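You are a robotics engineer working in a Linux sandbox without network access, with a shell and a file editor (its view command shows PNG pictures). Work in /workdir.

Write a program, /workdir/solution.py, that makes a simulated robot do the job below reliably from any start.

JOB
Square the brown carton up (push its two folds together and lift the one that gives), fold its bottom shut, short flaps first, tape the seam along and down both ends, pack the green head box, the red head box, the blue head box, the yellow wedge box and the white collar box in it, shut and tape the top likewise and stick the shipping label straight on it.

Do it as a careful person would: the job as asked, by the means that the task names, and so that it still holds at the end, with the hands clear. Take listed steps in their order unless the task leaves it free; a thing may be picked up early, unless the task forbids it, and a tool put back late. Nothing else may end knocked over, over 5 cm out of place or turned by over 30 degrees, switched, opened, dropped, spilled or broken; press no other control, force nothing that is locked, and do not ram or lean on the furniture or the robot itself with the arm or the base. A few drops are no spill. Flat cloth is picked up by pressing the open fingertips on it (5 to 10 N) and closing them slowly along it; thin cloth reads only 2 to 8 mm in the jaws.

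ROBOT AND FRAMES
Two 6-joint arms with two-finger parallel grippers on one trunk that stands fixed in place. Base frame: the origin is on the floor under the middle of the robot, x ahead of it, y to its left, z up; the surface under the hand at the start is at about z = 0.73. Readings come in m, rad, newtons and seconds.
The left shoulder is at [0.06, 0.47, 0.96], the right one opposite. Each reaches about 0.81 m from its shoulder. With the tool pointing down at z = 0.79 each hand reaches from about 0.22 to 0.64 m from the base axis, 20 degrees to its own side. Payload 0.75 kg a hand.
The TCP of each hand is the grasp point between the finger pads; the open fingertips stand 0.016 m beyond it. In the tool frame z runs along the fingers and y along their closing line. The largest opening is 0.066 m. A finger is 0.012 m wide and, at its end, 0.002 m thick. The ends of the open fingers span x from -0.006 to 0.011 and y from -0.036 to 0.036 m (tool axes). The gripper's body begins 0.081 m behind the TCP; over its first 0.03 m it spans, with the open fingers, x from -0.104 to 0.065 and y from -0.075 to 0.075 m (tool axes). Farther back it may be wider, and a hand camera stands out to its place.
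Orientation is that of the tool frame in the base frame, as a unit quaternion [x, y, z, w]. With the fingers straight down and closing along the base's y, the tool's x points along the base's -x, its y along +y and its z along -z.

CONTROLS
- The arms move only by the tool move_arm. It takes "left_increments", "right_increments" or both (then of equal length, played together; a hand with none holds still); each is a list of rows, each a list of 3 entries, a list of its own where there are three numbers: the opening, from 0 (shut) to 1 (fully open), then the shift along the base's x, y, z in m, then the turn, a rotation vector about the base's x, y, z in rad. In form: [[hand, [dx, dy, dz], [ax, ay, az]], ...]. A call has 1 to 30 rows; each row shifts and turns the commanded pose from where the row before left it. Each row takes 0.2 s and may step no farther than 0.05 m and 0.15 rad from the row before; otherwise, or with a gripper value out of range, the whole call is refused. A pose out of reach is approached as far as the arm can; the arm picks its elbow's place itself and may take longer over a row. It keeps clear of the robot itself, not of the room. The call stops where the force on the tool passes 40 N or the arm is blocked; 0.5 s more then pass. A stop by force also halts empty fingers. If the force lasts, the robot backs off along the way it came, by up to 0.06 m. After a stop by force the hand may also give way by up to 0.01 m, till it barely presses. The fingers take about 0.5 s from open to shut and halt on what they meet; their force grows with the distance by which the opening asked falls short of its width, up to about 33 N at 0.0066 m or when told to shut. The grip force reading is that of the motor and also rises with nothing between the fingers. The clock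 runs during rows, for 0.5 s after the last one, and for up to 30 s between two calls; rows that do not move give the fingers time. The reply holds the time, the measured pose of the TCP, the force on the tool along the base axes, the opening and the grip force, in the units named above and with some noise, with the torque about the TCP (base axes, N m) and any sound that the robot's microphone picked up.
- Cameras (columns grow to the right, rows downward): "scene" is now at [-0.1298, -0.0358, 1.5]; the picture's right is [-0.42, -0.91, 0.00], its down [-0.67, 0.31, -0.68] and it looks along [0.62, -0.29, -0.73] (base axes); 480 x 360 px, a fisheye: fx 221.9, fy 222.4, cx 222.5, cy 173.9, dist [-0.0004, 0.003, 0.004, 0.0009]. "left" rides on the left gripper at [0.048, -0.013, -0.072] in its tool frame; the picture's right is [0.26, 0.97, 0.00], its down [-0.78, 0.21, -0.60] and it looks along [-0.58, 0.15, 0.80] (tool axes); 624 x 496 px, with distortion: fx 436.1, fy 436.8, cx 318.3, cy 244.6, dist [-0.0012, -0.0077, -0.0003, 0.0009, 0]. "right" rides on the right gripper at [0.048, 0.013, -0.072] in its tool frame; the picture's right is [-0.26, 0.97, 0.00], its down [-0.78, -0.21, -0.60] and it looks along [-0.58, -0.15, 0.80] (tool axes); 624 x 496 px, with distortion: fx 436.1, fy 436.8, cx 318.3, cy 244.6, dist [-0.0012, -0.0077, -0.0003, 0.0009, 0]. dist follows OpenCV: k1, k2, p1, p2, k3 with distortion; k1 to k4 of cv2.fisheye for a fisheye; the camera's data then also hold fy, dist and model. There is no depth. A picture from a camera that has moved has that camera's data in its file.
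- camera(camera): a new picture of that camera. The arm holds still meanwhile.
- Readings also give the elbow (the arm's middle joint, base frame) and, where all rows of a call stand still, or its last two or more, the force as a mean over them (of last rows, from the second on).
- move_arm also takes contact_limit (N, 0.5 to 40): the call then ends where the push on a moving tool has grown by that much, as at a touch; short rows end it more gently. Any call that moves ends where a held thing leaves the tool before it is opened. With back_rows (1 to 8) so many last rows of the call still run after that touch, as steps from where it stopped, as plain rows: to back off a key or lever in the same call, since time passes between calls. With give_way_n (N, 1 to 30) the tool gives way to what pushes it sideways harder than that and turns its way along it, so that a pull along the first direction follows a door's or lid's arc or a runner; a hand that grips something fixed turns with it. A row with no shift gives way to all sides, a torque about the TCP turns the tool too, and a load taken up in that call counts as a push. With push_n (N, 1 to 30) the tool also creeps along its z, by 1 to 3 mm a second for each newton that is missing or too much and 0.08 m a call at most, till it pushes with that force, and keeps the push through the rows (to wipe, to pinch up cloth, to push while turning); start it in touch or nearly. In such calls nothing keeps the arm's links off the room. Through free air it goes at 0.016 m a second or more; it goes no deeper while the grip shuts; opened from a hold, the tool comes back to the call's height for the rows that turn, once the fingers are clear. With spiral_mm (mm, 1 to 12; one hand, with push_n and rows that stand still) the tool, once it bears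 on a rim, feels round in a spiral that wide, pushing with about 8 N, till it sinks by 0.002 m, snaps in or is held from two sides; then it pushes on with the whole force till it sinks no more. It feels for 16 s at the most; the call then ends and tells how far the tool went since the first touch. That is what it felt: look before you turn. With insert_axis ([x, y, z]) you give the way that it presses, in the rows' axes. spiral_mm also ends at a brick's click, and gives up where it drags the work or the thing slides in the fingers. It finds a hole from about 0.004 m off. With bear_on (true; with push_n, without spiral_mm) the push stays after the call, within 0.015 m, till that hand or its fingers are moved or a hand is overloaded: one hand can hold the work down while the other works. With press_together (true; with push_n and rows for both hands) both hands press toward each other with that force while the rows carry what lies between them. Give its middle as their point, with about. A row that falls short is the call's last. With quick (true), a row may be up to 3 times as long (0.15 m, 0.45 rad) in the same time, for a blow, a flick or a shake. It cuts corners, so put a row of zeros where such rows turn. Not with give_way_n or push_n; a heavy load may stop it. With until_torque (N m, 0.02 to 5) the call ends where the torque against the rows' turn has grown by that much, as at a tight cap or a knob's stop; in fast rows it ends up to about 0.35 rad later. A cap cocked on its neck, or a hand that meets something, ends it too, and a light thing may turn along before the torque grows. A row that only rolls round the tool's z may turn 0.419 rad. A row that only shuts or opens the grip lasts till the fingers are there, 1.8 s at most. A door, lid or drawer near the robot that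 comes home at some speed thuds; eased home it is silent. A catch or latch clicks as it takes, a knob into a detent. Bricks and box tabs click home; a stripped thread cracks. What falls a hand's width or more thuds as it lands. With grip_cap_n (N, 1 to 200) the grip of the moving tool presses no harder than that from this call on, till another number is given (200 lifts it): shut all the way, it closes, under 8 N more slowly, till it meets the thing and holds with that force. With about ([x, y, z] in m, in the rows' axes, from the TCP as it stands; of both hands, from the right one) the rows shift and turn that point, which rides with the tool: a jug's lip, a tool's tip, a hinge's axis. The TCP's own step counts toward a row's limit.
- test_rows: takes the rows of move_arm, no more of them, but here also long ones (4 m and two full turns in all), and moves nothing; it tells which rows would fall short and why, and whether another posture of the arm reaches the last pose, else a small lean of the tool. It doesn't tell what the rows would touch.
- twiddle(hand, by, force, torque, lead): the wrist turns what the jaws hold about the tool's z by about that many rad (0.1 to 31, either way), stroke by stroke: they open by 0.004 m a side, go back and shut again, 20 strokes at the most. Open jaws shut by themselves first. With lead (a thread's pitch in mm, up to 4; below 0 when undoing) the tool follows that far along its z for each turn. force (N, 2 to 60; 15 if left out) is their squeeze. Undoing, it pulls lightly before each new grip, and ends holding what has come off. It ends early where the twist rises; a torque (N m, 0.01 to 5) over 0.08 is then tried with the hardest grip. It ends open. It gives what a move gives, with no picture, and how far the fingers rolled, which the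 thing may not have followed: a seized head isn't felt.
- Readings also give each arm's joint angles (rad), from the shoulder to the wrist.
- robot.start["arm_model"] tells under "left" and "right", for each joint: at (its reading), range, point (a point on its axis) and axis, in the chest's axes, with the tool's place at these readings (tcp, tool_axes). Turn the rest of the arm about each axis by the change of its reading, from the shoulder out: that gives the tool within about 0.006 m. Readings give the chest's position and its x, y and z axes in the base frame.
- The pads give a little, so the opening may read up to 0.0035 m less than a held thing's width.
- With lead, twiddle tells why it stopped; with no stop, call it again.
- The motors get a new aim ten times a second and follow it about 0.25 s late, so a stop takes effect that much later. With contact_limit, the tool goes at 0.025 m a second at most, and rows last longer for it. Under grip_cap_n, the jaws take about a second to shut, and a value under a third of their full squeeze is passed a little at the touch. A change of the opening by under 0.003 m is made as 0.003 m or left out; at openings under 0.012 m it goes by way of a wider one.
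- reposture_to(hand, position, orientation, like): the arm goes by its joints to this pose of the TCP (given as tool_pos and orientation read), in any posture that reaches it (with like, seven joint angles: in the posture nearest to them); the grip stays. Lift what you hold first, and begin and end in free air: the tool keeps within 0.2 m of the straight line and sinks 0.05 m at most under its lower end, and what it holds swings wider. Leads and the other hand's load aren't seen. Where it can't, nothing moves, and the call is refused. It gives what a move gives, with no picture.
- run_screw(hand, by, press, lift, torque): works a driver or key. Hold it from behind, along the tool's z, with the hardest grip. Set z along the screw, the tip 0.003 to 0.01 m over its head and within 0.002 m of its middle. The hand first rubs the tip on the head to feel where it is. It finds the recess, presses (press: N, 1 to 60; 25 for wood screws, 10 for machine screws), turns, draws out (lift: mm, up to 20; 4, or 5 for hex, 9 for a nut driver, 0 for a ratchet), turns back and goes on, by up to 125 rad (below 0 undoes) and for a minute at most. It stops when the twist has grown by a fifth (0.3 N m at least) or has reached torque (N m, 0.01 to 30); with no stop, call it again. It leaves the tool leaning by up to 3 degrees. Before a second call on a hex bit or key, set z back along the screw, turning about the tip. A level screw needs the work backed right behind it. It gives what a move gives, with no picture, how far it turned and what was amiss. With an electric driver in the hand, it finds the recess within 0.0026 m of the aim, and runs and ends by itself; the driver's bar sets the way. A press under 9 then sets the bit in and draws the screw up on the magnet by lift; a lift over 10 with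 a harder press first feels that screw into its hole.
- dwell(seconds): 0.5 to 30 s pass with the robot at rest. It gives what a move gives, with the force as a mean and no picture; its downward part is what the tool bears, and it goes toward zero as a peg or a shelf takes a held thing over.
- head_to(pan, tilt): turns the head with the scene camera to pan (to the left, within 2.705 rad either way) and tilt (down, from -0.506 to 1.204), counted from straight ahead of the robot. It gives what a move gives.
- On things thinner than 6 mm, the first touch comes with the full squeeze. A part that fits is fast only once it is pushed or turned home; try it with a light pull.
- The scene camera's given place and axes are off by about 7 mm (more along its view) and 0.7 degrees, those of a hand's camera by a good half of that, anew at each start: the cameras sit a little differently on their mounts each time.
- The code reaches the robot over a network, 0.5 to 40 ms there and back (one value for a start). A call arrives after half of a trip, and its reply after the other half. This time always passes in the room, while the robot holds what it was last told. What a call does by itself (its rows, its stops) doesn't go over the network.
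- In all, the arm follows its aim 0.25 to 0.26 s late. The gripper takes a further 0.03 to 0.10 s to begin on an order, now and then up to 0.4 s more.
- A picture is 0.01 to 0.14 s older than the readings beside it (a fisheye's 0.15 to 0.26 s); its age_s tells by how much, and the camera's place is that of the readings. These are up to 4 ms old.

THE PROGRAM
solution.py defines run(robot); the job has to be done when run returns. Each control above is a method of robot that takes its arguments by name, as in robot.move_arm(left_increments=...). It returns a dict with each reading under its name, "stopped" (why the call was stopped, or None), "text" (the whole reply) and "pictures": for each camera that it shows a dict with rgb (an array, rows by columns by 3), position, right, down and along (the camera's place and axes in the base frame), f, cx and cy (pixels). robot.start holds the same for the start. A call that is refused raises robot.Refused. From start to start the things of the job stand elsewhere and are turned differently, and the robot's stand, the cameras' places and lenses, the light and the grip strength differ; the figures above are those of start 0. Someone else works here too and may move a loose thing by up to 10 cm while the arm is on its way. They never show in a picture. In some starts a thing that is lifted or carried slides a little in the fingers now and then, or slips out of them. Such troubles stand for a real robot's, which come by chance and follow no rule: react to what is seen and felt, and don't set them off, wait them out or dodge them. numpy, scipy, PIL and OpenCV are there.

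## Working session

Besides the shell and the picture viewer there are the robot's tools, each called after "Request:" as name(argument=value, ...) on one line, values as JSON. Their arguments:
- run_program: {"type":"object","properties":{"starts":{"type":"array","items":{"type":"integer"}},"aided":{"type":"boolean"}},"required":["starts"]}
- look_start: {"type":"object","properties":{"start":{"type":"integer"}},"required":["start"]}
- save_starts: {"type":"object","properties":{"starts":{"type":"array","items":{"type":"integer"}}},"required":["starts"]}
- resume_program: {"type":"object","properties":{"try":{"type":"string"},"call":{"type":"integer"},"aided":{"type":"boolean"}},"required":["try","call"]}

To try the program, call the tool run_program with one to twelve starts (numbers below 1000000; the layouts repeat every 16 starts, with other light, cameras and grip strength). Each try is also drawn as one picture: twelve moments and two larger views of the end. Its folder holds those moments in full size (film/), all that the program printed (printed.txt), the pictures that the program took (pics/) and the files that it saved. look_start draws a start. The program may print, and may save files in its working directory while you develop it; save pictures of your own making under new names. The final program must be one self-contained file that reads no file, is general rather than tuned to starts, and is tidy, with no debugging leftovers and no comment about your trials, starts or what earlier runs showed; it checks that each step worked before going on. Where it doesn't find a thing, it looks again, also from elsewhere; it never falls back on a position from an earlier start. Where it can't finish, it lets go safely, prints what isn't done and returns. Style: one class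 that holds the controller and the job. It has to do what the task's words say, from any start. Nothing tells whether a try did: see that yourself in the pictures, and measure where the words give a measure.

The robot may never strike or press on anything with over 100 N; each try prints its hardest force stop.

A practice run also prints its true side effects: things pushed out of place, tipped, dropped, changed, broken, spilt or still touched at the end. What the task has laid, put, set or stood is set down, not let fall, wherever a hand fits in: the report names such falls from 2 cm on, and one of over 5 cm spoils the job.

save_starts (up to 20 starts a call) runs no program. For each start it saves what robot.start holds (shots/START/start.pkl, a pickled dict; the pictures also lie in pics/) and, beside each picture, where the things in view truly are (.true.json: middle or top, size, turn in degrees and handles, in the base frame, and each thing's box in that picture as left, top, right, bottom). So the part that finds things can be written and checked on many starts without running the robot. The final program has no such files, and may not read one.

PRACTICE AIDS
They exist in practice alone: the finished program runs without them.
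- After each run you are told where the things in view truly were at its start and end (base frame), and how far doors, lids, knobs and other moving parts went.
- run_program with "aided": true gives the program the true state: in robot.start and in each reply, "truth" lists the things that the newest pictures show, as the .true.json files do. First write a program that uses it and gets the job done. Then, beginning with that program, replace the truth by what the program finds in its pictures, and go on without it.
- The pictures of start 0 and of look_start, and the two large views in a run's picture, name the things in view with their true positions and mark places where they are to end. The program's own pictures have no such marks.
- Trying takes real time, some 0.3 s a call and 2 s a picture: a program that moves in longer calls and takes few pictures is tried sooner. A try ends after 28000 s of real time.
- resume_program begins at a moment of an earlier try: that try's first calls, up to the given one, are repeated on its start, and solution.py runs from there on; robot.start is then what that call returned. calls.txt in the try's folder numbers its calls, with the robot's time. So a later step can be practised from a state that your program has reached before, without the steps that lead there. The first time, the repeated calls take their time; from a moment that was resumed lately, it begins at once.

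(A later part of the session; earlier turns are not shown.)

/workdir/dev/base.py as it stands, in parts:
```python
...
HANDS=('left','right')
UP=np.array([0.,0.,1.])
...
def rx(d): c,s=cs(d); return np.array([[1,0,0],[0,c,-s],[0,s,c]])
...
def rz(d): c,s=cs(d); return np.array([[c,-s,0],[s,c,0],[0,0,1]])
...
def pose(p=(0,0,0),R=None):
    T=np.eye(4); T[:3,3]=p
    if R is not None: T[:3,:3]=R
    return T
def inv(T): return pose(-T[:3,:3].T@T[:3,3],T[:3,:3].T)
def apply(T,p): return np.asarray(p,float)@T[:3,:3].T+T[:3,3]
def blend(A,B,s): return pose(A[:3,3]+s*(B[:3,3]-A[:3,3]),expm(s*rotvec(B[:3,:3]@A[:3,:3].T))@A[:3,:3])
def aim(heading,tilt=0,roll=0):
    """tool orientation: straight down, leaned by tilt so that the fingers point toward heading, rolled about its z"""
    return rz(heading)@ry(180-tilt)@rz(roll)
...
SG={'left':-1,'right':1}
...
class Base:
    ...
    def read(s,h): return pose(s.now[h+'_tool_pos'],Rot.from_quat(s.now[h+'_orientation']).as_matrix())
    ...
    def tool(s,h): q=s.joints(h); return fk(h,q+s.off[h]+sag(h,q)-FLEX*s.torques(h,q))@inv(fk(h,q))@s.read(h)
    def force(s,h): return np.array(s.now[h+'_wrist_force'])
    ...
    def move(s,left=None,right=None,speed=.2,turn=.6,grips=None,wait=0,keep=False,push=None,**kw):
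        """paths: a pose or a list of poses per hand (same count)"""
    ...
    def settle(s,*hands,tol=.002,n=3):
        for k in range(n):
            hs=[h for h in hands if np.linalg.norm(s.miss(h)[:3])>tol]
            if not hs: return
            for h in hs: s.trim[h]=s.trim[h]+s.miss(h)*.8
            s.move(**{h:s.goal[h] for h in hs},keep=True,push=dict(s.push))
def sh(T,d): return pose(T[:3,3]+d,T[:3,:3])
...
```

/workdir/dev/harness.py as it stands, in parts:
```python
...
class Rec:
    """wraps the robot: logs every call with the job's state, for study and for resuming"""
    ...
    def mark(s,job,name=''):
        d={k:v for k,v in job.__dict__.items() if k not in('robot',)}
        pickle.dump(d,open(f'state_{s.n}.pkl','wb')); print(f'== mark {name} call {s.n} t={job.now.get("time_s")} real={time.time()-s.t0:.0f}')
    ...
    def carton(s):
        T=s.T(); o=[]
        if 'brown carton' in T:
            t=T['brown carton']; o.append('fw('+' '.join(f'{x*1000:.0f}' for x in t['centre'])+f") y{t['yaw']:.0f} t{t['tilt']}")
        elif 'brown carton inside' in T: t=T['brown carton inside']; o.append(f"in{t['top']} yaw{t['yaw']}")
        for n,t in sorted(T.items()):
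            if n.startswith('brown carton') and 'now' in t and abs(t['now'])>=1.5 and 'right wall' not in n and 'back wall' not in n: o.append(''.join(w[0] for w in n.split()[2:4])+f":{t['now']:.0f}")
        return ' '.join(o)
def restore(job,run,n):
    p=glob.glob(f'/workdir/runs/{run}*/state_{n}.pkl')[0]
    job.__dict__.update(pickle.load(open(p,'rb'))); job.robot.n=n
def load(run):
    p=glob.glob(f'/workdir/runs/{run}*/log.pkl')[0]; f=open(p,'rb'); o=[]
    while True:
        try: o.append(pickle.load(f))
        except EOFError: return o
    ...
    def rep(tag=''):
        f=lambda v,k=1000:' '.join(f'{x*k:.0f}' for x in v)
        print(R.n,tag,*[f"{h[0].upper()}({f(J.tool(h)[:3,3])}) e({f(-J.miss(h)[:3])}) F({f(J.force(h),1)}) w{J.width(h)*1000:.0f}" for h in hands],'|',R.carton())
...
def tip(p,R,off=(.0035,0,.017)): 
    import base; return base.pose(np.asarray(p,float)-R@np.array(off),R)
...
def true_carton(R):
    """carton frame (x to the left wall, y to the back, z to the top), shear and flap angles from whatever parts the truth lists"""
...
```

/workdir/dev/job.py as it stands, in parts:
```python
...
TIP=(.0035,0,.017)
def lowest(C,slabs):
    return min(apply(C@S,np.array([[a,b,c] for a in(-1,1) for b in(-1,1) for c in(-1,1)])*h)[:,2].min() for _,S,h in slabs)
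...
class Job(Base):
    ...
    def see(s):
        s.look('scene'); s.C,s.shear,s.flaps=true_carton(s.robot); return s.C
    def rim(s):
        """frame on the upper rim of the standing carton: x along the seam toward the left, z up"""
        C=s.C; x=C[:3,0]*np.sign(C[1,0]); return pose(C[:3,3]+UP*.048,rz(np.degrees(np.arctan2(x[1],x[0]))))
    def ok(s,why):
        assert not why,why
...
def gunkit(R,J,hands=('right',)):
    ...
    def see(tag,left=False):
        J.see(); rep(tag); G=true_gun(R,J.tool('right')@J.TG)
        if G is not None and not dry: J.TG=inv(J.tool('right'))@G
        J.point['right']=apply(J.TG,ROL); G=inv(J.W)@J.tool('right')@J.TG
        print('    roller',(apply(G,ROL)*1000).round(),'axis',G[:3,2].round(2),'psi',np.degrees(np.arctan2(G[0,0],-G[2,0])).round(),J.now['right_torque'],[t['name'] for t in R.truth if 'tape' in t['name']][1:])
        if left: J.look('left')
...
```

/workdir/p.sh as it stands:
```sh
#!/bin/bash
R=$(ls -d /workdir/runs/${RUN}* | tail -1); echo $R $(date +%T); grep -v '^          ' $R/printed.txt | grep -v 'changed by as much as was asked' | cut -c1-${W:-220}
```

Request:
resume_program(try="runs/044_start0", call=223, aided=true)

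```text
start 0: the program ran to its end; ended at 412 s after 14 calls; force stops 0; side effects: none; picture: runs/046_start0/film.png
truly, at the start (base frame, m): brown carton middle [0.355, -0.14, 0.732], turned -90.0 degrees; green head box middle [0.464, 0.138, 0.745], turned -101.0 degrees; brown carton inside top [0.313, -0.14, 0.808], turned -90.0 degrees; red head box middle [0.269, 0.167, 0.746], turned -108.0 degrees; blue head box middle [0.437, 0.229, 0.747], turned -171.0 degrees; yellow wedge box middle [0.625, 0.069, 0.745], turned 177.0 degrees; white collar box middle [0.55, 0.196, 0.744], turned 10.0 degrees; shipping label middle [0.585, -0.045, 0.805], turned -90.0 degrees; brown carton left wall middle [0.355, -0.105, 0.738], turned to 2.0 degrees (shut 90.0, open 0.0); brown carton left bottom flap middle [0.273, -0.105, 0.738], turned to 0.0 degrees (shut 90.0, open 0.0); brown carton front bottom flap middle [0.269, -0.14, 0.732], turned to 0.0 degrees (shut 90.0, open 0.0); brown carton left top flap middle [0.437, -0.105, 0.738], turned to 0.0 degrees (shut 90.0, open 0.0); brown carton back bottom flap middle [0.269, -0.29, 0.741], turned to 0.0 degrees (shut 90.0, open 0.0); brown carton back wall middle [0.355, -0.29, 0.741], turned to 178.0 degrees (shut 90.0, open 0.0); brown carton front top flap middle [0.441, -0.14, 0.732], turned to 0.0 degrees (shut 90.0, open 0.0); brown carton back top flap middle [0.441, -0.29, 0.741], turned to 0.0 degrees (shut 90.0, open 0.0)
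truly, at the end (base frame, m): brown carton middle [0.254, -0.097, 0.854], turned -89.0 degrees; green head box middle [0.464, 0.138, 0.745], turned -101.0 degrees; brown carton inside top [0.331, -0.095, 0.896], turned -89.0 degrees; red head box middle [0.269, 0.167, 0.746], turned -108.0 degrees; blue head box middle [0.437, 0.229, 0.747], turned -171.0 degrees; yellow wedge box middle [0.625, 0.069, 0.745], turned 177.0 degrees; white collar box middle [0.55, 0.196, 0.744], turned 10.0 degrees; shipping label middle [0.585, -0.045, 0.805], turned -90.0 degrees; brown carton left top flap middle [0.329, 0.013, 0.772], turned to 1.0 degrees (shut 90.0, open 0.0); brown carton right top flap middle [0.333, -0.21, 0.772], turned to 0.1 degrees (shut 90.0, open 0.0); brown carton right wall middle [0.334, -0.21, 0.854], turned to 87.5 degrees (shut 90.0, open 0.0); brown carton left wall middle [0.329, 0.013, 0.854], turned to 87.5 degrees (shut 90.0, open 0.0); brown carton left bottom flap middle [0.328, -0.025, 0.896], turned to 93.7 degrees (shut 90.0, open 0.0); brown carton back top flap middle [0.408, -0.1, 0.768], turned to -0.3 degrees (shut 90.0, open 0.0); brown carton back wall middle [0.408, -0.1, 0.854], turned to 92.5 degrees (shut 90.0, open 0.0); brown carton front top flap middle [0.255, -0.097, 0.768], turned to 1.4 degrees (shut 90.0, open 0.0)
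truly, parts that move: brown carton left wall turns from 90 (shut) to 0 (open) degrees: 2 at the start, 2 to 87.5 on the way, 87.5 at the end; brown carton left bottom flap turns from 90 (shut) to 0 (open) degrees: 0 at the start, 0 to 94.5 on the way, 93.7 at the end; brown carton front bottom flap turns from 90 (shut) to 0 (open) degrees: 0 at the start, 0 to 90.4 on the way, 90.4 at the end; brown carton left top flap turns from 90 (shut) to 0 (open) degrees: 0 at the start, 0 to 1 on the way, 1 at the end; brown carton back bottom flap turns from 90 (shut) to 0 (open) degrees: 0 at the start, 0 to 90.4 on the way, 90.3 at the end; brown carton back wall turns from 90 (shut) to 0 (open) degrees: 178 at the start, 92.5 to 178 on the way, 92.5 at the end; brown carton front top flap turns from 90 (shut) to 0 (open) degrees: 0 at the start, 0 to 1.4 on the way, 1.4 at the end; brown carton back top flap turns from 90 (shut) to 0 (open) degrees: 0 at the start, -0.3 to 1.1 on the way, -0.3 at the end
) w0 | C(341 -58 854) x(1 100 0) z(0 0 -100) sh87.5 fb90 bb90 lb94
     tips in carton [array([113., -15., -14.]), array([-114.,   -1.,   -1.])]
233 13 L(359 58 845) e(4 3 -11) F(3 8 -2) w0 R(346 -202 855) e(0 3 -1) F(2 -10 -2) w0 | C(343 -70 861) x(0 100 -6) z(0 -6 -100) sh87.5 fb90 bb90 lb94
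     tips in carton [array([115., -13.,  -2.]), array([-115.,   -2.,   -5.])]
234 16 L(357 47 849) e(7 5 -3) F(1 10 0) w0 R(346 -214 858) e(1 4 6) F(0 -9 1) w0 | C(340 -82 864) x(0 100 -5) z(7 -5 -100) sh87.5 fb90 bb90 lb94
     tips in carton [array([115., -15.,  -4.]), array([-115.,   -4.,   -7.])]
235 19 L(352 34 806) e(7 5 5) F(-2 15 7) w0 R(346 -227 814) e(1 2 12) F(-2 -10 11) w0 | C(335 -96 854) x(-2 100 0) z(-0 0 -100) sh87.5 bb90 lb94
     tips in carton [array([115., -20., -42.]), array([-116.,   -9.,  -35.])]
237 off L(342 59 793) e(-3 -1 -9) F(1 -2 -3) w0 R(346 -258 807) e(1 2 5) F(1 1 0) w0 | C(331 -99 854) x(-2 100 0) z(-0 0 -100) sh87.5 bb90 lb94
== mark  call 237 t=411.8 real=42
                                                                                                                                                                                                                                                                                                                                                                                                                                                                                                                                                                                                                                                                                                                                                                                                                                                                                                                                                                                                                                                                                                                                                                                                                                                                                                                                                                                                                                                                                                                                                            .
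```

```bash
cd /workdir; ./p.sh
```

```text
/workdir/runs/046_start0 12:19:21
227 beside L(368 115 844) e(3 0 2) F(1 0 1) w0 R(337 -164 840) e(-2 -0 -2) F(1 1 -3) w0 | C(352 -25 854) x(10 100 0) z(-0 0 -100) sh87.5 fb90 bb90 lb94
     tips in carton [array([123.,  -3.,   2.]), array([-123.,    2.,   -2.])]
228 squeezed L(361 106 841) e(-4 -0 -1) F(-2 14 2) w0 R(337 -158 842) e(-2 -2 -0) F(-2 -14 -0) w0 | C(349 -26 854) x(5 100 -0) z(-0 -0 -100) sh87.5 fb90 bb90 lb94
     tips in carton [array([115.,  -3.,  -1.]), array([-115.,    4.,   -1.])]
229 1 L(364 107 854) e(-1 0 -9) F(4 12 -3) w0 R(341 -157 860) e(2 -1 -2) F(0 -11 -3) w0 | C(351 -25 856) x(3 100 -2) z(-0 -2 -100) sh87.5 fb90 bb90 lb94
     tips in carton [array([115.,  -7.,  12.]), array([-115.,    4.,   13.])]
230 4 L(364 98 875) e(1 4 -11) F(2 12 -3) w0 R(342 -165 886) e(0 3 -1) F(1 -8 -4) w0 | C(349 -34 860) x(4 100 -5) z(0 -5 -100) sh87.5 fb90 bb90 lb94
     tips in carton [array([115.,  -8.,  32.]), array([-115.,    2.,   31.])]
231 7 L(363 85 874) e(2 4 -1) F(-1 12 1) w0 R(344 -177 882) e(0 4 6) F(-1 -9 0) w0 | C(345 -46 857) x(3 100 -3) z(-0 -3 -100) sh87.5 fb90 bb90 lb94
     tips in carton [array([114., -10.,  31.]), array([-115.,   -1.,   32.])]
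232 10 L(360 71 832) e(2 3 -1) F(-1 13 2) w0 R(344 -189 844) e(-2 5 10) F(-3 -10 8) w0 | C(341 -58 854) x(1 100 0) z(0 0 -100) sh87.5 fb90 bb90 lb94
     tips in carton [array([113., -15., -14.]), array([-114.,   -1.,   -1.])]
233 13 L(359 58 845) e(4 3 -11) F(3 8 -2) w0 R(346 -202 855) e(0 3 -1) F(2 -10 -2) w0 | C(343 -70 861) x(0 100 -6) z(0 -6 -100) sh87.5 fb90 bb90 lb94
     tips in carton [array([115., -13.,  -2.]), array([-115.,   -2.,   -5.])]
234 16 L(357 47 849) e(7 5 -3) F(1 10 0) w0 R(346 -214 858) e(1 4 6) F(0 -9 1) w0 | C(340 -82 864) x(0 100 -5) z(7 -5 -100) sh87.5 fb90 bb90 lb94
     tips in carton [array([115., -15.,  -4.]), array([-115.,   -4.,   -7.])]
235 19 L(352 34 806) e(7 5 5) F(-2 15 7) w0 R(346 -227 814) e(1 2 12) F(-2 -10 11) w0 | C(335 -96 854) x(-2 100 0) z(-0 0 -100) sh87.5 bb90 lb94
     tips in carton [array([115., -20., -42.]), array([-116.,   -9.,  -35.])]
237 off L(342 59 793) e(-3 -1 -9) F(1 -2 -3) w0 R(346 -258 807) e(1 2 5) F(1 1 0) w0 | C(331 -99 854) x(-2 100 0) z(-0 0 -100) sh87.5 bb90 lb94
== mark  call 237 t=411.8 real=42
```

```bash
cd /workdir; cat > dev/x.py <<'EOF'
from job import *
def run(robot):
    R=Rec(robot); J=Job(R); restore(J,'044',223); rep,at,see=gunkit(R,J,HANDS)
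    hands=lambda A,ang,t,out=0:{h:A@tip([-SG[h]*(.1145+out),0,0],aim(180 if h=='left' else 0,t,SG[h]*ang)) for h in HANDS}
    sq=lambda A,F=10:{h:A[:3,0]*SG[h]*F for h in HANDS}
    for y,z,ang,t,v,up in ((0,-.062,180,75,.05,.025),(0,-.062,180,72,.05,.025),(0,-.062,180,72,.08,.02),(0,-.062,180,65,.05,.025),(0.04,-.062,180,65,.05,.025),(0,-.062,90,65,.05,.025),(0,-.062,0,65,.05,.025),(0,-.062,0,50,.05,.025),(0,-.062,0,75,.05,.025)):
        J.C=true_carton(R)[0]; A=J.rim()@pose([0,y,z]); P=inv(J.C)@A
        def tips(): C=true_carton(R)[0]; return np.array([apply(inv(C@P)@J.tool(h),TIP)*1000 for h in HANDS])
        J.ok(J.move(**hands(A,ang,t,.012),speed=.1)); J.settle(*HANDS)
        J.ok(J.move(**hands(A,ang,t),speed=.03,keep=True,wait=1,push=sq(A))); a=tips()
        J.ok(J.move(**hands(sh(A,UP*up),ang,t),speed=v,keep=True,push=sq(A))); b=tips()
        print('#',y,z,ang,t,v,a.round().ravel(),(b-a).round().ravel(),R.carton()[:40],J.force('left').round(),J.force('right').round())
        J.ok(J.move(**hands(sh(A,-UP*.005),ang,t),speed=.05,keep=True,push=sq(A))); J.ok(J.move(**hands(A,ang,t,.015),speed=.05,keep=True))
EOF
python3 dev/dry.py | head -1
```

```text
dry ok
```

Request:
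resume_program(try="runs/044_start0", call=223, aided=true)

```text
start 0: the program ran to its end; ended at 474 s after 71 calls; force stops 0; side effects: none; picture: runs/047_start0/film.png
truly, at the start (base frame, m): brown carton middle [0.355, -0.14, 0.732], turned -90.0 degrees; green head box middle [0.464, 0.138, 0.745], turned -101.0 degrees; brown carton inside top [0.313, -0.14, 0.808], turned -90.0 degrees; red head box middle [0.269, 0.167, 0.746], turned -108.0 degrees; blue head box middle [0.437, 0.229, 0.747], turned -171.0 degrees; yellow wedge box middle [0.625, 0.069, 0.745], turned 177.0 degrees; white collar box middle [0.55, 0.196, 0.744], turned 10.0 degrees; shipping label middle [0.585, -0.045, 0.805], turned -90.0 degrees; brown carton left wall middle [0.355, -0.105, 0.738], turned to 2.0 degrees (shut 90.0, open 0.0); brown carton left bottom flap middle [0.273, -0.105, 0.738], turned to 0.0 degrees (shut 90.0, open 0.0); brown carton front bottom flap middle [0.269, -0.14, 0.732], turned to 0.0 degrees (shut 90.0, open 0.0); brown carton left top flap middle [0.437, -0.105, 0.738], turned to 0.0 degrees (shut 90.0, open 0.0); brown carton back bottom flap middle [0.269, -0.29, 0.741], turned to 0.0 degrees (shut 90.0, open 0.0); brown carton back wall middle [0.355, -0.29, 0.741], turned to 178.0 degrees (shut 90.0, open 0.0); brown carton front top flap middle [0.441, -0.14, 0.732], turned to 0.0 degrees (shut 90.0, open 0.0); brown carton back top flap middle [0.441, -0.29, 0.741], turned to 0.0 degrees (shut 90.0, open 0.0)
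truly, at the end (base frame, m): brown carton middle [0.309, -0.05, 0.854], turned -68.0 degrees; green head box middle [0.464, 0.138, 0.745], turned -101.0 degrees; brown carton inside top [0.381, -0.021, 0.896], turned -68.0 degrees; red head box middle [0.269, 0.167, 0.746], turned -108.0 degrees; blue head box middle [0.437, 0.225, 0.747], turned -168.0 degrees; yellow wedge box middle [0.625, 0.069, 0.745], turned 177.0 degrees; white collar box middle [0.55, 0.196, 0.744], turned 10.0 degrees; shipping label middle [0.585, -0.045, 0.805], turned -90.0 degrees; brown carton left wall middle [0.341, 0.08, 0.854], turned to 87.5 degrees (shut 90.0, open 0.0); brown carton right wall middle [0.423, -0.128, 0.854], turned to 87.5 degrees (shut 90.0, open 0.0); brown carton left top flap middle [0.341, 0.08, 0.772], turned to -0.0 degrees (shut 90.0, open 0.0); brown carton right top flap middle [0.423, -0.128, 0.772], turned to -0.0 degrees (shut 90.0, open 0.0); brown carton left bottom flap middle [0.353, 0.044, 0.896], turned to 94.0 degrees (shut 90.0, open 0.0); brown carton front bottom flap middle [0.345, -0.036, 0.902], turned to 90.3 degrees (shut 90.0, open 0.0); brown carton back bottom flap middle [0.419, -0.013, 0.902], turned to 90.1 degrees (shut 90.0, open 0.0); brown carton back wall middle [0.454, 0.001, 0.854], turned to 92.5 degrees (shut 90.0, open 0.0)
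truly, parts that move: brown carton left wall turns from 90 (shut) to 0 (open) degrees: 2 at the start, 2 to 87.5 on the way, 87.5 at the end; brown carton left bottom flap turns from 90 (shut) to 0 (open) degrees: 0 at the start, 0 to 94.5 on the way, 94 at the end; brown carton front bottom flap turns from 90 (shut) to 0 (open) degrees: 0 at the start, 0 to 90.4 on the way, 90.3 at the end; brown carton left top flap turns from 90 (shut) to 0 (open) degrees: 0 at the start, 0 to 0 on the way, -0 at the end; brown carton back bottom flap turns from 90 (shut) to 0 (open) degrees: 0 at the start, 0 to 90.4 on the way, 90.1 at the end; brown carton back wall turns from 90 (shut) to 0 (open) degrees: 178 at the start, 92.5 to 178 on the way, 92.5 at the end; brown carton front top flap turns from 90 (shut) to 0 (open) degrees: 0 at the start, -1.2 to 0.9 on the way, 0.1 at the end; brown carton back top flap turns from 90 (shut) to 0 (open) degrees: 0 at the start, 0 to 1.1 on the way, 1.1 at the end
00 0) z(-0 -0 -100) [-0. 12. -3.] [  2. -13.  -4.]
# 0 -0.062 180 65 0.05 [ 116.   -1.   -2. -116.    8.    1.] [ 0. -0. 16. -0. -0. 23.] C(380 -27 854) x(-15 99 -0) z(0 -0 -100) [-2. 10. -4.] [  2. -10.  -3.]
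# 0.04 -0.062 180 65 0.05 [ 118.   -2.    0. -114.    6.    0.] [-0. -1. 16. -1. -0. 23.] C(381 -24 854) x(-20 98 -0) z(-0 -0 -100 [-2. 13. -4.] [  1. -13.  -3.]
# 0 -0.062 90 65 0.05 [ 114.   -9.   -0. -114.    3.   -0.] [-0. -1. 17. -1. -2. 19.] C(379 -24 854) x(-24 97 -0) z(-0 -0 -100 [-2. 10. -3.] [  2. -10.  -3.]
# 0 -0.062 0 65 0.05 [ 116.   -5.   -2. -117.    5.   -1.] [-0. -0. 15.  0. -2. 23.] C(380 -24 854) x(-30 95 0) z(0 0 -100) s [-4. 14. -3.] [  4. -12.  -2.]
# 0 -0.062 0 50 0.05 [ 118.  -12.   -1. -119.   -1.    2.] [-0.  1. 14.  0.  1. 19.] C(379 -25 854) x(-36 93 0) z(-0 -0 -100) [-4. 15. -3.] [  4. -13.  -2.]
# 0 -0.062 0 75 0.05 [ 115.    1.    4. -115.   -0.    0.] [-0.  0.  0. -0. -0.  0.] C(386 -26 870) x(-38 92 0) z(0 0 -100) s [-2.  9. -5.] [10. -9. -4.]
                                                                                                                                                                                                                                                                                                                                                                                                                                                                                                                                                                                                                                                                                                                                                                                                                                                                                                                                                                                                                                                                                                                                                                                                                                                                                                                                                                                                                                                                                                                                                            .
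```

```bash
cd /workdir; ./p.sh
```

```text
/workdir/runs/047_start0 12:23:16
# 0 -0.062 180 75 0.05 [ 115.    7.   -0. -115.    6.   -0.] [0. 0. 0. 1. 0. 0.] C(359 -26 872) x(7 100 -3) z(-0 -3 -100) [ 4. 11. -5.] [  2. -12.  -4.]
# 0 -0.062 180 72 0.05 [ 115.    7.    2. -115.   13.    2.] [ 0. -3. 14.  0.  1. 22.] C(367 -26 854) x(1 100 -0) z(-0 -0 -100) [ 3. 14. -3.] [  1. -15.  -3.]
# 0 -0.062 180 72 0.08 [ 116.   10.   -0. -115.   15.    0.] [ 0. -3.  9.  0.  1. 17.] C(378 -27 854) x(-8 100 0) z(-0 -0 -100) [-0. 12. -3.] [  2. -13.  -4.]
# 0 -0.062 180 65 0.05 [ 116.   -1.   -2. -116.    8.    1.] [ 0. -0. 16. -0. -0. 23.] C(380 -27 854) x(-15 99 -0) z(0 -0 -100) [-2. 10. -4.] [  2. -10.  -3.]
# 0.04 -0.062 180 65 0.05 [ 118.   -2.    0. -114.    6.    0.] [-0. -1. 16. -1. -0. 23.] C(381 -24 854) x(-20 98 -0) z(-0 -0 -100 [-2. 13. -4.] [  1. -13.  -3.]
# 0 -0.062 90 65 0.05 [ 114.   -9.   -0. -114.    3.   -0.] [-0. -1. 17. -1. -2. 19.] C(379 -24 854) x(-24 97 -0) z(-0 -0 -100 [-2. 10. -3.] [  2. -10.  -3.]
# 0 -0.062 0 65 0.05 [ 116.   -5.   -2. -117.    5.   -1.] [-0. -0. 15.  0. -2. 23.] C(380 -24 854) x(-30 95 0) z(0 0 -100) s [-4. 14. -3.] [  4. -12.  -2.]
# 0 -0.062 0 50 0.05 [ 118.  -12.   -1. -119.   -1.    2.] [-0.  1. 14.  0.  1. 19.] C(379 -25 854) x(-36 93 0) z(-0 -0 -100) [-4. 15. -3.] [  4. -13.  -2.]
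# 0 -0.062 0 75 0.05 [ 115.    1.    4. -115.   -0.    0.] [-0.  0.  0. -0. -0.  0.] C(386 -26 870) x(-38 92 0) z(0 0 -100) s [-2.  9. -5.] [10. -9. -4.]
```

```bash
cd /workdir; cat > dev/x.py <<'EOF'
from job import *
def run(robot):
    R=Rec(robot); J=Job(R); restore(J,'044',223); rep,at,see=gunkit(R,J,HANDS); J.point['right']=np.array(TIP)
    slabs=vis.carton(J.shear,J.flaps); A=J.rim()@pose([0,0,-.068]); D=1; held=inv(A@pose(R=rx(180)))@J.C; P=inv(J.C)@A
    hands=lambda A,ang,out=0:{h:A@tip([-SG[h]*(.1145+out),0,0],aim(180 if h=='left' else 0,82,SG[h]*(ang+55)*D)) for h in HANDS}
    def slip(tag):
        J.C=true_carton(R)[0]; rep(tag); print('     tips in carton',[(apply(inv(J.C@P)@J.tool(h),TIP)*1000).round() for h in HANDS])
    J.grip={h:0. for h in HANDS}; sq=lambda A,F=10:{h:A[:3,0]*SG[h]*F for h in HANDS}
    J.ok(J.move(**hands(sh(A,UP*.02),180,.012),speed=.1));J.ok(J.move(**hands(A,180,.008),speed=.1)); J.settle(*HANDS); slip('beside')
    J.ok(J.move(**hands(A,180),speed=.03,keep=True,wait=1,push=sq(A))); slip('squeezed')
    path=[]; to=(.345,-.13,0)
    for u in np.linspace(0,1,19):
        G=blend(A,pose([to[0],to[1],A[2,3]],rz(90+to[2])),u); ang=180*(1-u); G[2,3]+=.73+(.025 if u<1 else -.001)-lowest(G@pose(R=rx(ang*D))@held,slabs); path.append((hands(G,ang),sq(G)))
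    for a,b in ((0,1),(1,4),(4,7),(7,10),(10,13),(13,16),(16,19)):
        J.ok(J.move(**{h:[p[h] for p,_ in path[a:b]] for h in HANDS},push={h:[f[h] for _,f in path[a:b]] for h in HANDS},speed=.08,turn=.4,keep=True)); slip(b)
    J.ok(J.move(**hands(G,0,.03),speed=.05,keep=True)); J.see(); rep('off'); R.mark(J)
EOF
python3 dev/dry.py | head -3
```

```text
dry ok
```

Request:
resume_program(try="runs/044_start0", call=223, aided=true)

```text
start 0: the program ran to its end; ended at 414 s after 15 calls; force stops 0; side effects: none; picture: runs/048_start0/film.png
truly, at the start (base frame, m): brown carton middle [0.355, -0.14, 0.732], turned -90.0 degrees; green head box middle [0.464, 0.138, 0.745], turned -101.0 degrees; brown carton inside top [0.313, -0.14, 0.808], turned -90.0 degrees; red head box middle [0.269, 0.167, 0.746], turned -108.0 degrees; blue head box middle [0.437, 0.229, 0.747], turned -171.0 degrees; yellow wedge box middle [0.625, 0.069, 0.745], turned 177.0 degrees; white collar box middle [0.55, 0.196, 0.744], turned 10.0 degrees; shipping label middle [0.585, -0.045, 0.805], turned -90.0 degrees; brown carton left wall middle [0.355, -0.105, 0.738], turned to 2.0 degrees (shut 90.0, open 0.0); brown carton left bottom flap middle [0.273, -0.105, 0.738], turned to 0.0 degrees (shut 90.0, open 0.0); brown carton front bottom flap middle [0.269, -0.14, 0.732], turned to 0.0 degrees (shut 90.0, open 0.0); brown carton left top flap middle [0.437, -0.105, 0.738], turned to 0.0 degrees (shut 90.0, open 0.0); brown carton back bottom flap middle [0.269, -0.29, 0.741], turned to 0.0 degrees (shut 90.0, open 0.0); brown carton back wall middle [0.355, -0.29, 0.741], turned to 178.0 degrees (shut 90.0, open 0.0); brown carton front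 top flap middle [0.441, -0.14, 0.732], turned to 0.0 degrees (shut 90.0, open 0.0); brown carton back top flap middle [0.441, -0.29, 0.741], turned to 0.0 degrees (shut 90.0, open 0.0)
truly, at the end (base frame, m): brown carton middle [0.417, -0.127, 0.78], turned -91.0 degrees; green head box middle [0.464, 0.138, 0.745], turned -101.0 degrees; red head box middle [0.269, 0.167, 0.746], turned -108.0 degrees; blue head box middle [0.437, 0.229, 0.747], turned -171.0 degrees; yellow wedge box middle [0.625, 0.069, 0.745], turned 177.0 degrees; white collar box middle [0.55, 0.196, 0.744], turned 10.0 degrees; shipping label middle [0.585, -0.045, 0.805], turned -90.0 degrees; brown carton left wall middle [0.342, -0.018, 0.78], turned to 87.5 degrees (shut 90.0, open 0.0); brown carton right wall middle [0.339, -0.241, 0.78], turned to 87.5 degrees (shut 90.0, open 0.0); brown carton right top flap middle [0.339, -0.241, 0.862], turned to -0.0 degrees (shut 90.0, open 0.0); brown carton left top flap middle [0.342, -0.018, 0.862], turned to -0.0 degrees (shut 90.0, open 0.0); brown carton left bottom flap middle [0.343, -0.056, 0.737], turned to 91.9 degrees (shut 90.0, open 0.0); brown carton right bottom flap middle [0.338, -0.203, 0.736], turned to 90.4 degrees (shut 90.0, open 0.0); brown carton front bottom flap middle [0.379, -0.127, 0.732], turned to 90.4 degrees (shut 90.0, open 0.0); brown carton back wall middle [0.264, -0.132, 0.78], turned to 92.5 degrees (shut 90.0, open 0.0); brown carton front top flap middle [0.417, -0.127, 0.866], turned to 0.6 degrees (shut 90.0, open 0.0)
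truly, parts that move: brown carton left wall turns from 90 (shut) to 0 (open) degrees: 2 at the start, 2 to 87.5 on the way, 87.5 at the end; brown carton left bottom flap turns from 90 (shut) to 0 (open) degrees: 0 at the start, 0 to 94.5 on the way, 91.9 at the end; brown carton front bottom flap turns from 90 (shut) to 0 (open) degrees: 0 at the start, 0 to 90.4 on the way, 90.4 at the end; brown carton left top flap turns from 90 (shut) to 0 (open) degrees: 0 at the start, 0 to 0 on the way, -0 at the end; brown carton back bottom flap turns from 90 (shut) to 0 (open) degrees: 0 at the start, 0 to 90.4 on the way, 90.3 at the end; brown carton back wall turns from 90 (shut) to 0 (open) degrees: 178 at the start, 92.5 to 178 on the way, 92.5 at the end; brown carton front top flap turns from 90 (shut) to 0 (open) degrees: 0 at the start, 0 to 0.6 on the way, 0.6 at the end; brown carton back top flap turns from 90 (shut) to 0 (open) degrees: 0 at the start, 0 to 0.6 on the way, 0.6 at the end
72 840) x(10 99 -2) z(99 -10 -1) sh87.5 fb90 bb90 lb93
     tips in carton [array([115.,   6.,   5.]), array([-114.,    4.,    1.])]
234 13 L(357 40 844) e(3 4 -14) F(2 12 -4) w0 R(347 -221 858) e(1 5 0) F(1 -9 -3) w0 | C(333 -90 846) x(6 100 -4) z(88 -3 48) sh87.5 fb90 bb90 lb93
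     tips in carton [array([114.,   6.,   8.]), array([-114.,    3.,    1.])]
235 16 L(354 22 846) e(2 3 -10) F(0 12 -2) w0 R(347 -239 861) e(-1 5 5) F(-2 -10 2) w0 | C(336 -108 839) x(4 100 -4) z(51 1 86) sh87.5 fb90 bb90 lb92
     tips in carton [array([114.,   4.,   9.]), array([-114.,    3.,    1.])]
236 19 L(356 5 801) e(8 4 -2) F(-1 13 3) w0 R(346 -256 809) e(-2 5 5) F(-3 -10 2) w0 | C(346 -126 785) x(5 100 0) z(0 -0 100) sh87.5 fb90 bb90 lb92
     tips in carton [array([114.,   2.,   9.]), array([-114.,    2.,    0.])]
238 off L(346 29 792) e(-1 -2 -11) F(2 -2 -3) w0 R(348 -288 808) e(-0 3 4) F(-1 1 1) w0 | C(340 -130 780) x(1 100 -0) z(0 0 100) sh87.5 fb90 rb90 lb92
== mark  call 238 t=413.9 real=48
                                                                                                                                                                                                                                                                                                                                                                                                                                                                                                                                                                                                                                                                                                                                                                                                                                                                                                                                                                                                                                                                                                                                                                                                                                                                                                                                                                                                                                                                                                                                                            .
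```

```bash
cd /workdir; ./p.sh
```

```text
/workdir/runs/048_start0 12:25:38
228 beside L(363 114 835) e(1 -0 1) F(-1 1 2) w0 R(334 -163 832) e(-1 1 -3) F(-1 -2 -2) w0 | C(352 -25 854) x(10 100 0) z(-0 0 -100) sh87.5 fb90 bb90 lb94
     tips in carton [array([122.,  -1.,   1.]), array([-122.,    1.,   -3.])]
229 squeezed L(362 105 836) e(0 -2 1) F(-2 13 3) w0 R(336 -155 834) e(-0 0 -0) F(-3 -14 -1) w0 | C(356 -25 854) x(10 100 -0) z(0 -0 -100) sh87.5 fb90 bb90 lb94
     tips in carton [array([113.,   4.,   2.]), array([-114.,    4.,   -0.])]
230 1 L(368 106 851) e(7 -0 -9) F(3 11 -4) w0 R(343 -154 859) e(7 1 -1) F(-0 -13 -4) w0 | C(363 -24 874) x(9 99 -4) z(-0 -4 -100) sh87.5 fb90 bb90 lb94
     tips in carton [array([114.,   3.,   2.]), array([-114.,    4.,   -1.])]
231 4 L(366 92 873) e(6 3 -10) F(2 11 -5) w0 R(342 -170 882) e(4 4 -1) F(1 -10 -3) w0 | C(351 -37 897) x(10 99 -5) z(48 -9 -87) sh87.5 fb90 bb90 lb94
     tips in carton [array([114.,   5.,   2.]), array([-114.,    5.,    0.])]
232 7 L(365 75 872) e(6 3 -1) F(-2 14 2) w0 R(344 -187 879) e(2 4 6) F(-2 -9 1) w0 | C(341 -54 890) x(10 99 -3) z(86 -10 -50) sh87.5 fb90 bb90 lb94
     tips in carton [array([114.,   7.,   4.]), array([-114.,    4.,    0.])]
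233 10 L(362 57 833) e(5 3 -1) F(-1 13 1) w0 R(341 -205 838) e(-3 4 5) F(-3 -10 1) w0 | C(333 -72 840) x(10 99 -2) z(99 -10 -1) sh87.5 fb90 bb90 lb93
     tips in carton [array([115.,   6.,   5.]), array([-114.,    4.,    1.])]
234 13 L(357 40 844) e(3 4 -14) F(2 12 -4) w0 R(347 -221 858) e(1 5 0) F(1 -9 -3) w0 | C(333 -90 846) x(6 100 -4) z(88 -3 48) sh87.5 fb90 bb90 lb93
     tips in carton [array([114.,   6.,   8.]), array([-114.,    3.,    1.])]
235 16 L(354 22 846) e(2 3 -10) F(0 12 -2) w0 R(347 -239 861) e(-1 5 5) F(-2 -10 2) w0 | C(336 -108 839) x(4 100 -4) z(51 1 86) sh87.5 fb90 bb90 lb92
     tips in carton [array([114.,   4.,   9.]), array([-114.,    3.,    1.])]
236 19 L(356 5 801) e(8 4 -2) F(-1 13 3) w0 R(346 -256 809) e(-2 5 5) F(-3 -10 2) w0 | C(346 -126 785) x(5 100 0) z(0 -0 100) sh87.5 fb90 bb90 lb92
     tips in carton [array([114.,   2.,   9.]), array([-114.,    2.,    0.])]
238 off L(346 29 792) e(-1 -2 -11) F(2 -2 -3) w0 R(348 -288 808) e(-0 3 4) F(-1 1 1) w0 | C(340 -130 780) x(1 100 -0) z(0 0 100) sh87.5 fb90 rb90 lb92
== mark  call 238 t=413.9 real=48
```

```bash
cd /workdir; cat dev/plot.py; ls shots/0 shots/0/pics; python3 - <<'EOF'
import json,glob
for f in sorted(glob.glob('shots/3/pics/*scene*.true.json')):
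    d=json.load(open(f))
    for t in (d if isinstance(d,list) else d['things']):
        if 'flap' not in t['name'] : print({k:v for k,v in t.items() if k!='box'})
EOF
```

```text
import numpy as np,cv2
def panel(series,title='',w=420,h=300,line=False):
    im=np.full((h,w,3),255,np.uint8); A=np.vstack([np.column_stack(s) for s in series]); lo,hi=A.min(0),A.max(0); d=(hi-lo)*.05+1e-9; lo,hi=lo-d,hi+d
    px=lambda p:(int(40+(p[0]-lo[0])/(hi[0]-lo[0])*(w-45)),int(h-20-(p[1]-lo[1])/(hi[1]-lo[1])*(h-35)))
    for k in (0,1):
        st=10**np.floor(np.log10((hi[k]-lo[k])/3)); st*=next(m for m in (1,2,5,10) if (hi[k]-lo[k])/(st*m)<8)
        for v in np.arange(np.ceil(lo[k]/st)*st,hi[k],st):
            a,b=lo.copy(),hi.copy(); a[k]=b[k]=v; cv2.line(im,px(a),px(b),(220,220,220)); cv2.putText(im,f'{round(v,6):g}',(px(a)[0]-10,h-5) if k==0 else (0,px(a)[1]+4),0,.35,(0,0,0))
    for s,c in zip(series,[(255,0,0),(0,0,255),(0,150,0),(0,0,0),(200,0,200),(0,160,220)]):
        P=[px(p) for p in np.column_stack(s)]
        for p in P: cv2.circle(im,p,2,c,-1)
        if line: cv2.polylines(im,[np.array(P)],False,c)
    cv2.putText(im,title,(45,12),0,.45,(0,0,0)); return im
def save(ims,cols=3,path='/workdir/tmp/a.png'):
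    ims=ims+[ims[0]*0+255]*(-len(ims)%cols); cv2.imwrite(path,np.vstack([np.hstack(ims[i:i+cols]) for i in range(0,len(ims),cols)]))
shots/0:
pics
start.pkl

shots/0/pics:
000_left.json
000_left.png
000_left.true.json
000_right.json
000_right.png
000_right.true.json
000_scene.json
000_scene.png
000_scene.true.json
{'name': 'brown carton', 'centre': [0.301, -0.178, 0.732], 'size': [0.22, 0.096, 0.004], 'yaw': -97.0, 'tilt': 0, 'foot_top_z': [0.73, 0.733]}
{'name': 'green head box', 'centre': [0.254, 0.004, 0.745], 'size': [0.092, 0.03, 0.03], 'yaw': 74.0, 'tilt': 0, 'foot_top_z': [0.73, 0.76]}
{'name': 'brown carton inside', 'top': [0.259, -0.173, 0.808], 'size': [0.208, 0.138], 'yaw': -97.0}
{'name': 'red head box', 'centre': [0.273, 0.137, 0.746], 'size': [0.098, 0.033, 0.033], 'yaw': 47.0, 'tilt': 0, 'foot_top_z': [0.73, 0.763]}
{'name': 'blue head box', 'centre': [0.414, 0.128, 0.747], 'size': [0.104, 0.035, 0.035], 'yaw': 111.0, 'tilt': 0, 'foot_top_z': [0.73, 0.765]}
{'name': 'yellow wedge box', 'centre': [0.505, 0.055, 0.745], 'size': [0.07, 0.04, 0.03], 'yaw': 75.0, 'tilt': 0, 'foot_top_z': [0.73, 0.76]}
{'name': 'white collar box', 'centre': [0.543, 0.177, 0.744], 'size': [0.08, 0.045, 0.028], 'yaw': -119.0, 'tilt': 0, 'foot_top_z': [0.73, 0.758]}
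{'name': 'shipping label', 'centre': [0.575, -0.07, 0.805], 'size': [0.076, 0.114, 0.0], 'yaw': -121.0, 'tilt': 0, 'foot_top_z': [0.804, 0.806]}
{'name': 'brown carton back wall', 'centre': [0.283, -0.327, 0.741], 'moves': 'turns', 'axis': [-0.99, 0.12, 0.0], 'pivot': [0.27, -0.436, 0.739], 'now': 178.0, 'shut_open': [90.0, 0.0]}
{'name': 'carton leaflet', 'centre': [0.734, -0.436, 0.863], 'size': [0.42, 0.193, 0.265], 'yaw': -92.0, 'tilt': 0, 'foot_top_z': [0.73, 0.995]}
{'name': 'brown carton left wall', 'centre': [0.305, -0.143, 0.738], 'moves': 'turns', 'axis': [-0.99, 0.12, 0.0], 'pivot': [0.296, -0.218, 0.739], 'now': 2.0, 'shut_open': [90.0, 0.0]}
{'name': 'label feeder', 'centre': [0.597, -0.084, 0.767], 'size': [0.12, 0.118, 0.075], 'yaw': -121.0, 'tilt': 0, 'foot_top_z': [0.73, 0.805]}
```

```bash
cd /workdir; cat > dev/lay.py <<'EOF'
import json,glob,numpy as np,cv2,pickle
def truth(n):
    T={}
    for f in sorted(glob.glob(f'/workdir/shots/{n}/pics/*.true.json')):
        d=json.load(open(f))
        for t in (d if isinstance(d,list) else d['things']): T[t['name']]=t
    return T
def rect(c,sz,yaw):
    a=np.radians(yaw); R=np.array([[np.cos(a),-np.sin(a)],[np.sin(a),np.cos(a)]]); return np.array(c[:2])+np.array([[1,1],[1,-1],[-1,-1],[-1,1]])*np.array(sz[:2])/2@R.T
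if __name__=='__main__':
    ims=[]; S=330
    for n in range(16):
        T=truth(n); im=np.full((int(.62*S),int(1.15*S),3),255,np.uint8); px=lambda P:np.column_stack([(.42-P[:,1])*S,(.72-P[:,0])*S]).astype(np.int32)
        for v in np.arange(-.7,.5,.1): cv2.polylines(im,[px(np.array([[0,v],[1,v]]))],False,(230,230,230) if abs(v)>.01 else (170,170,170))
        for v in np.arange(.1,.8,.1): cv2.polylines(im,[px(np.array([[v,-1],[v,1]]))],False,(230,230,230))
        cv2.fillPoly(im,[px(np.array([[0,-1],[.168,-1],[.168,1],[0,1]]))],(90,90,90))
        for k,c in (('green head box',(0,160,0)),('red head box',(0,0,220)),('blue head box',(220,0,0)),('yellow wedge box',(0,200,220)),('white collar box',(150,150,150)),('label feeder',(60,60,60)),('shipping label',(200,200,255)),('carton leaflet',(200,150,200)),('red tape gun',(0,100,255))):
            if k in T: cv2.fillPoly(im,[px(rect(T[k]['centre'],T[k]['size'],T[k]['yaw']))],c)
        t=T['brown carton']; a=np.radians(t['yaw']); u=np.array([np.cos(a),np.sin(a)])
        cv2.polylines(im,[px(rect(np.array(t['centre'][:2])+u*.075,[.37,.248],t['yaw']))],True,(40,90,160),2); cv2.polylines(im,[px(rect(t['centre'],[.22,.248],t['yaw']))],True,(40,90,160),1)
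        cv2.putText(im,str(n),(3,14),0,.5,(0,0,0)); im[-1]=0; im[:,-1]=0; ims.append(im)
        print(n,[k for k in T if not any(w in k for w in ('carton','box','label'))],T.get('red tape gun',{}).get('handles'),T.get('red tape gun',{}).get('yaw'))
    cv2.imwrite('/workdir/tmp/a.png',np.vstack([np.hstack(ims[i:i+4]) for i in range(0,16,4)]))
EOF
python3 dev/lay.py
```

```text
0 [] None None
1 [] None NoneTraceback (most recent call last):
  File "/workdir/dev/lay.py", line 19, in <module>
    t=T['brown carton']; a=np.radians(t['yaw']); u=np.array([np.cos(a),np.sin(a)])
      ~^^^^^^^^^^^^^^^^
KeyError: 'brown carton'
```

View /workdir/tmp/a.png

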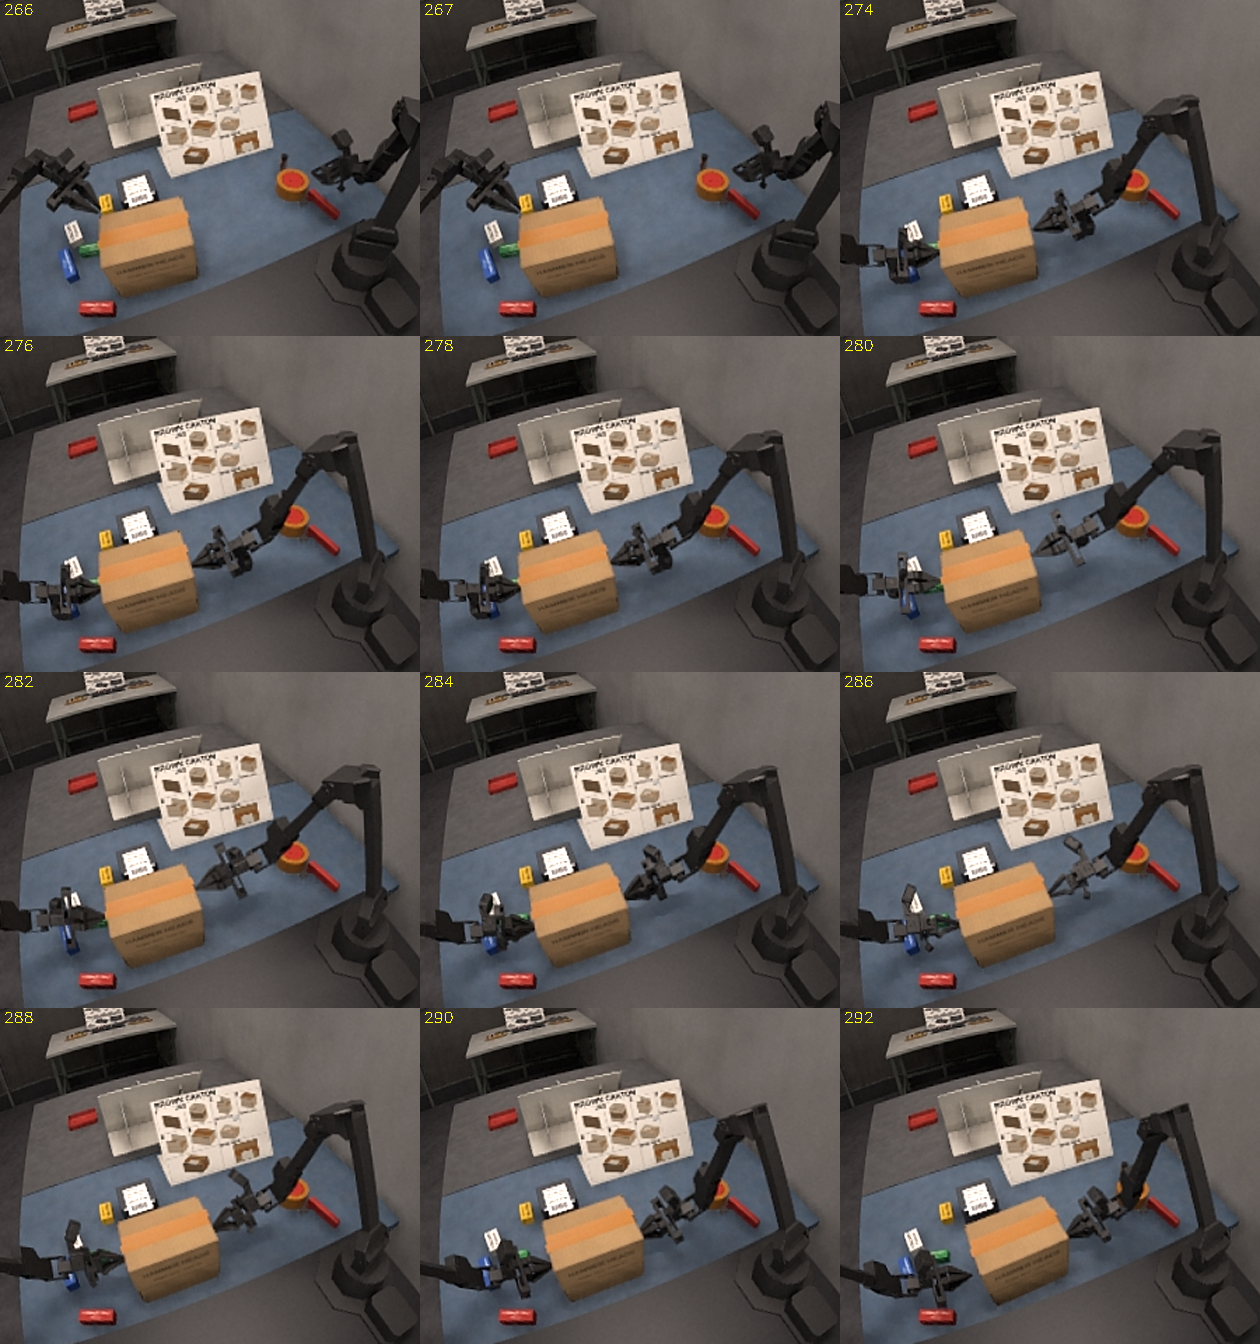

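```bash
cd /workdir; python3 - <<'EOF'
s=open('dev/lay.py').read()
s=s.replace("    return T\n","""    if 'brown carton' not in T:
        t=T['brown carton back wall']; y=np.degrees(np.arctan2(t['axis'][1],t['axis'][0]))+90; u=np.array([np.cos(np.radians(y)),np.sin(np.radians(y)),0]); u*=-np.sign(u[1])
        T['brown carton']=dict(centre=list(np.array(t['centre'])-u*.15),yaw=np.degrees(np.arctan2(u[1],u[0])))
    return T
""",1)
open('dev/lay.py','w').write(s)
EOF
rm tmp/a.png; python3 dev/lay.py | tr '\n' ';'
```

```text
0 [] None None;1 [] None None;2 [] None None;3 [] None None;4 [] None None;5 [] None None;6 [] None None;7 [] None None;8 [] None None;9 [] None None;10 [] None None;11 [] None None;12 [] None None;13 [] None None;14 [] None None;15 [] None None;
```

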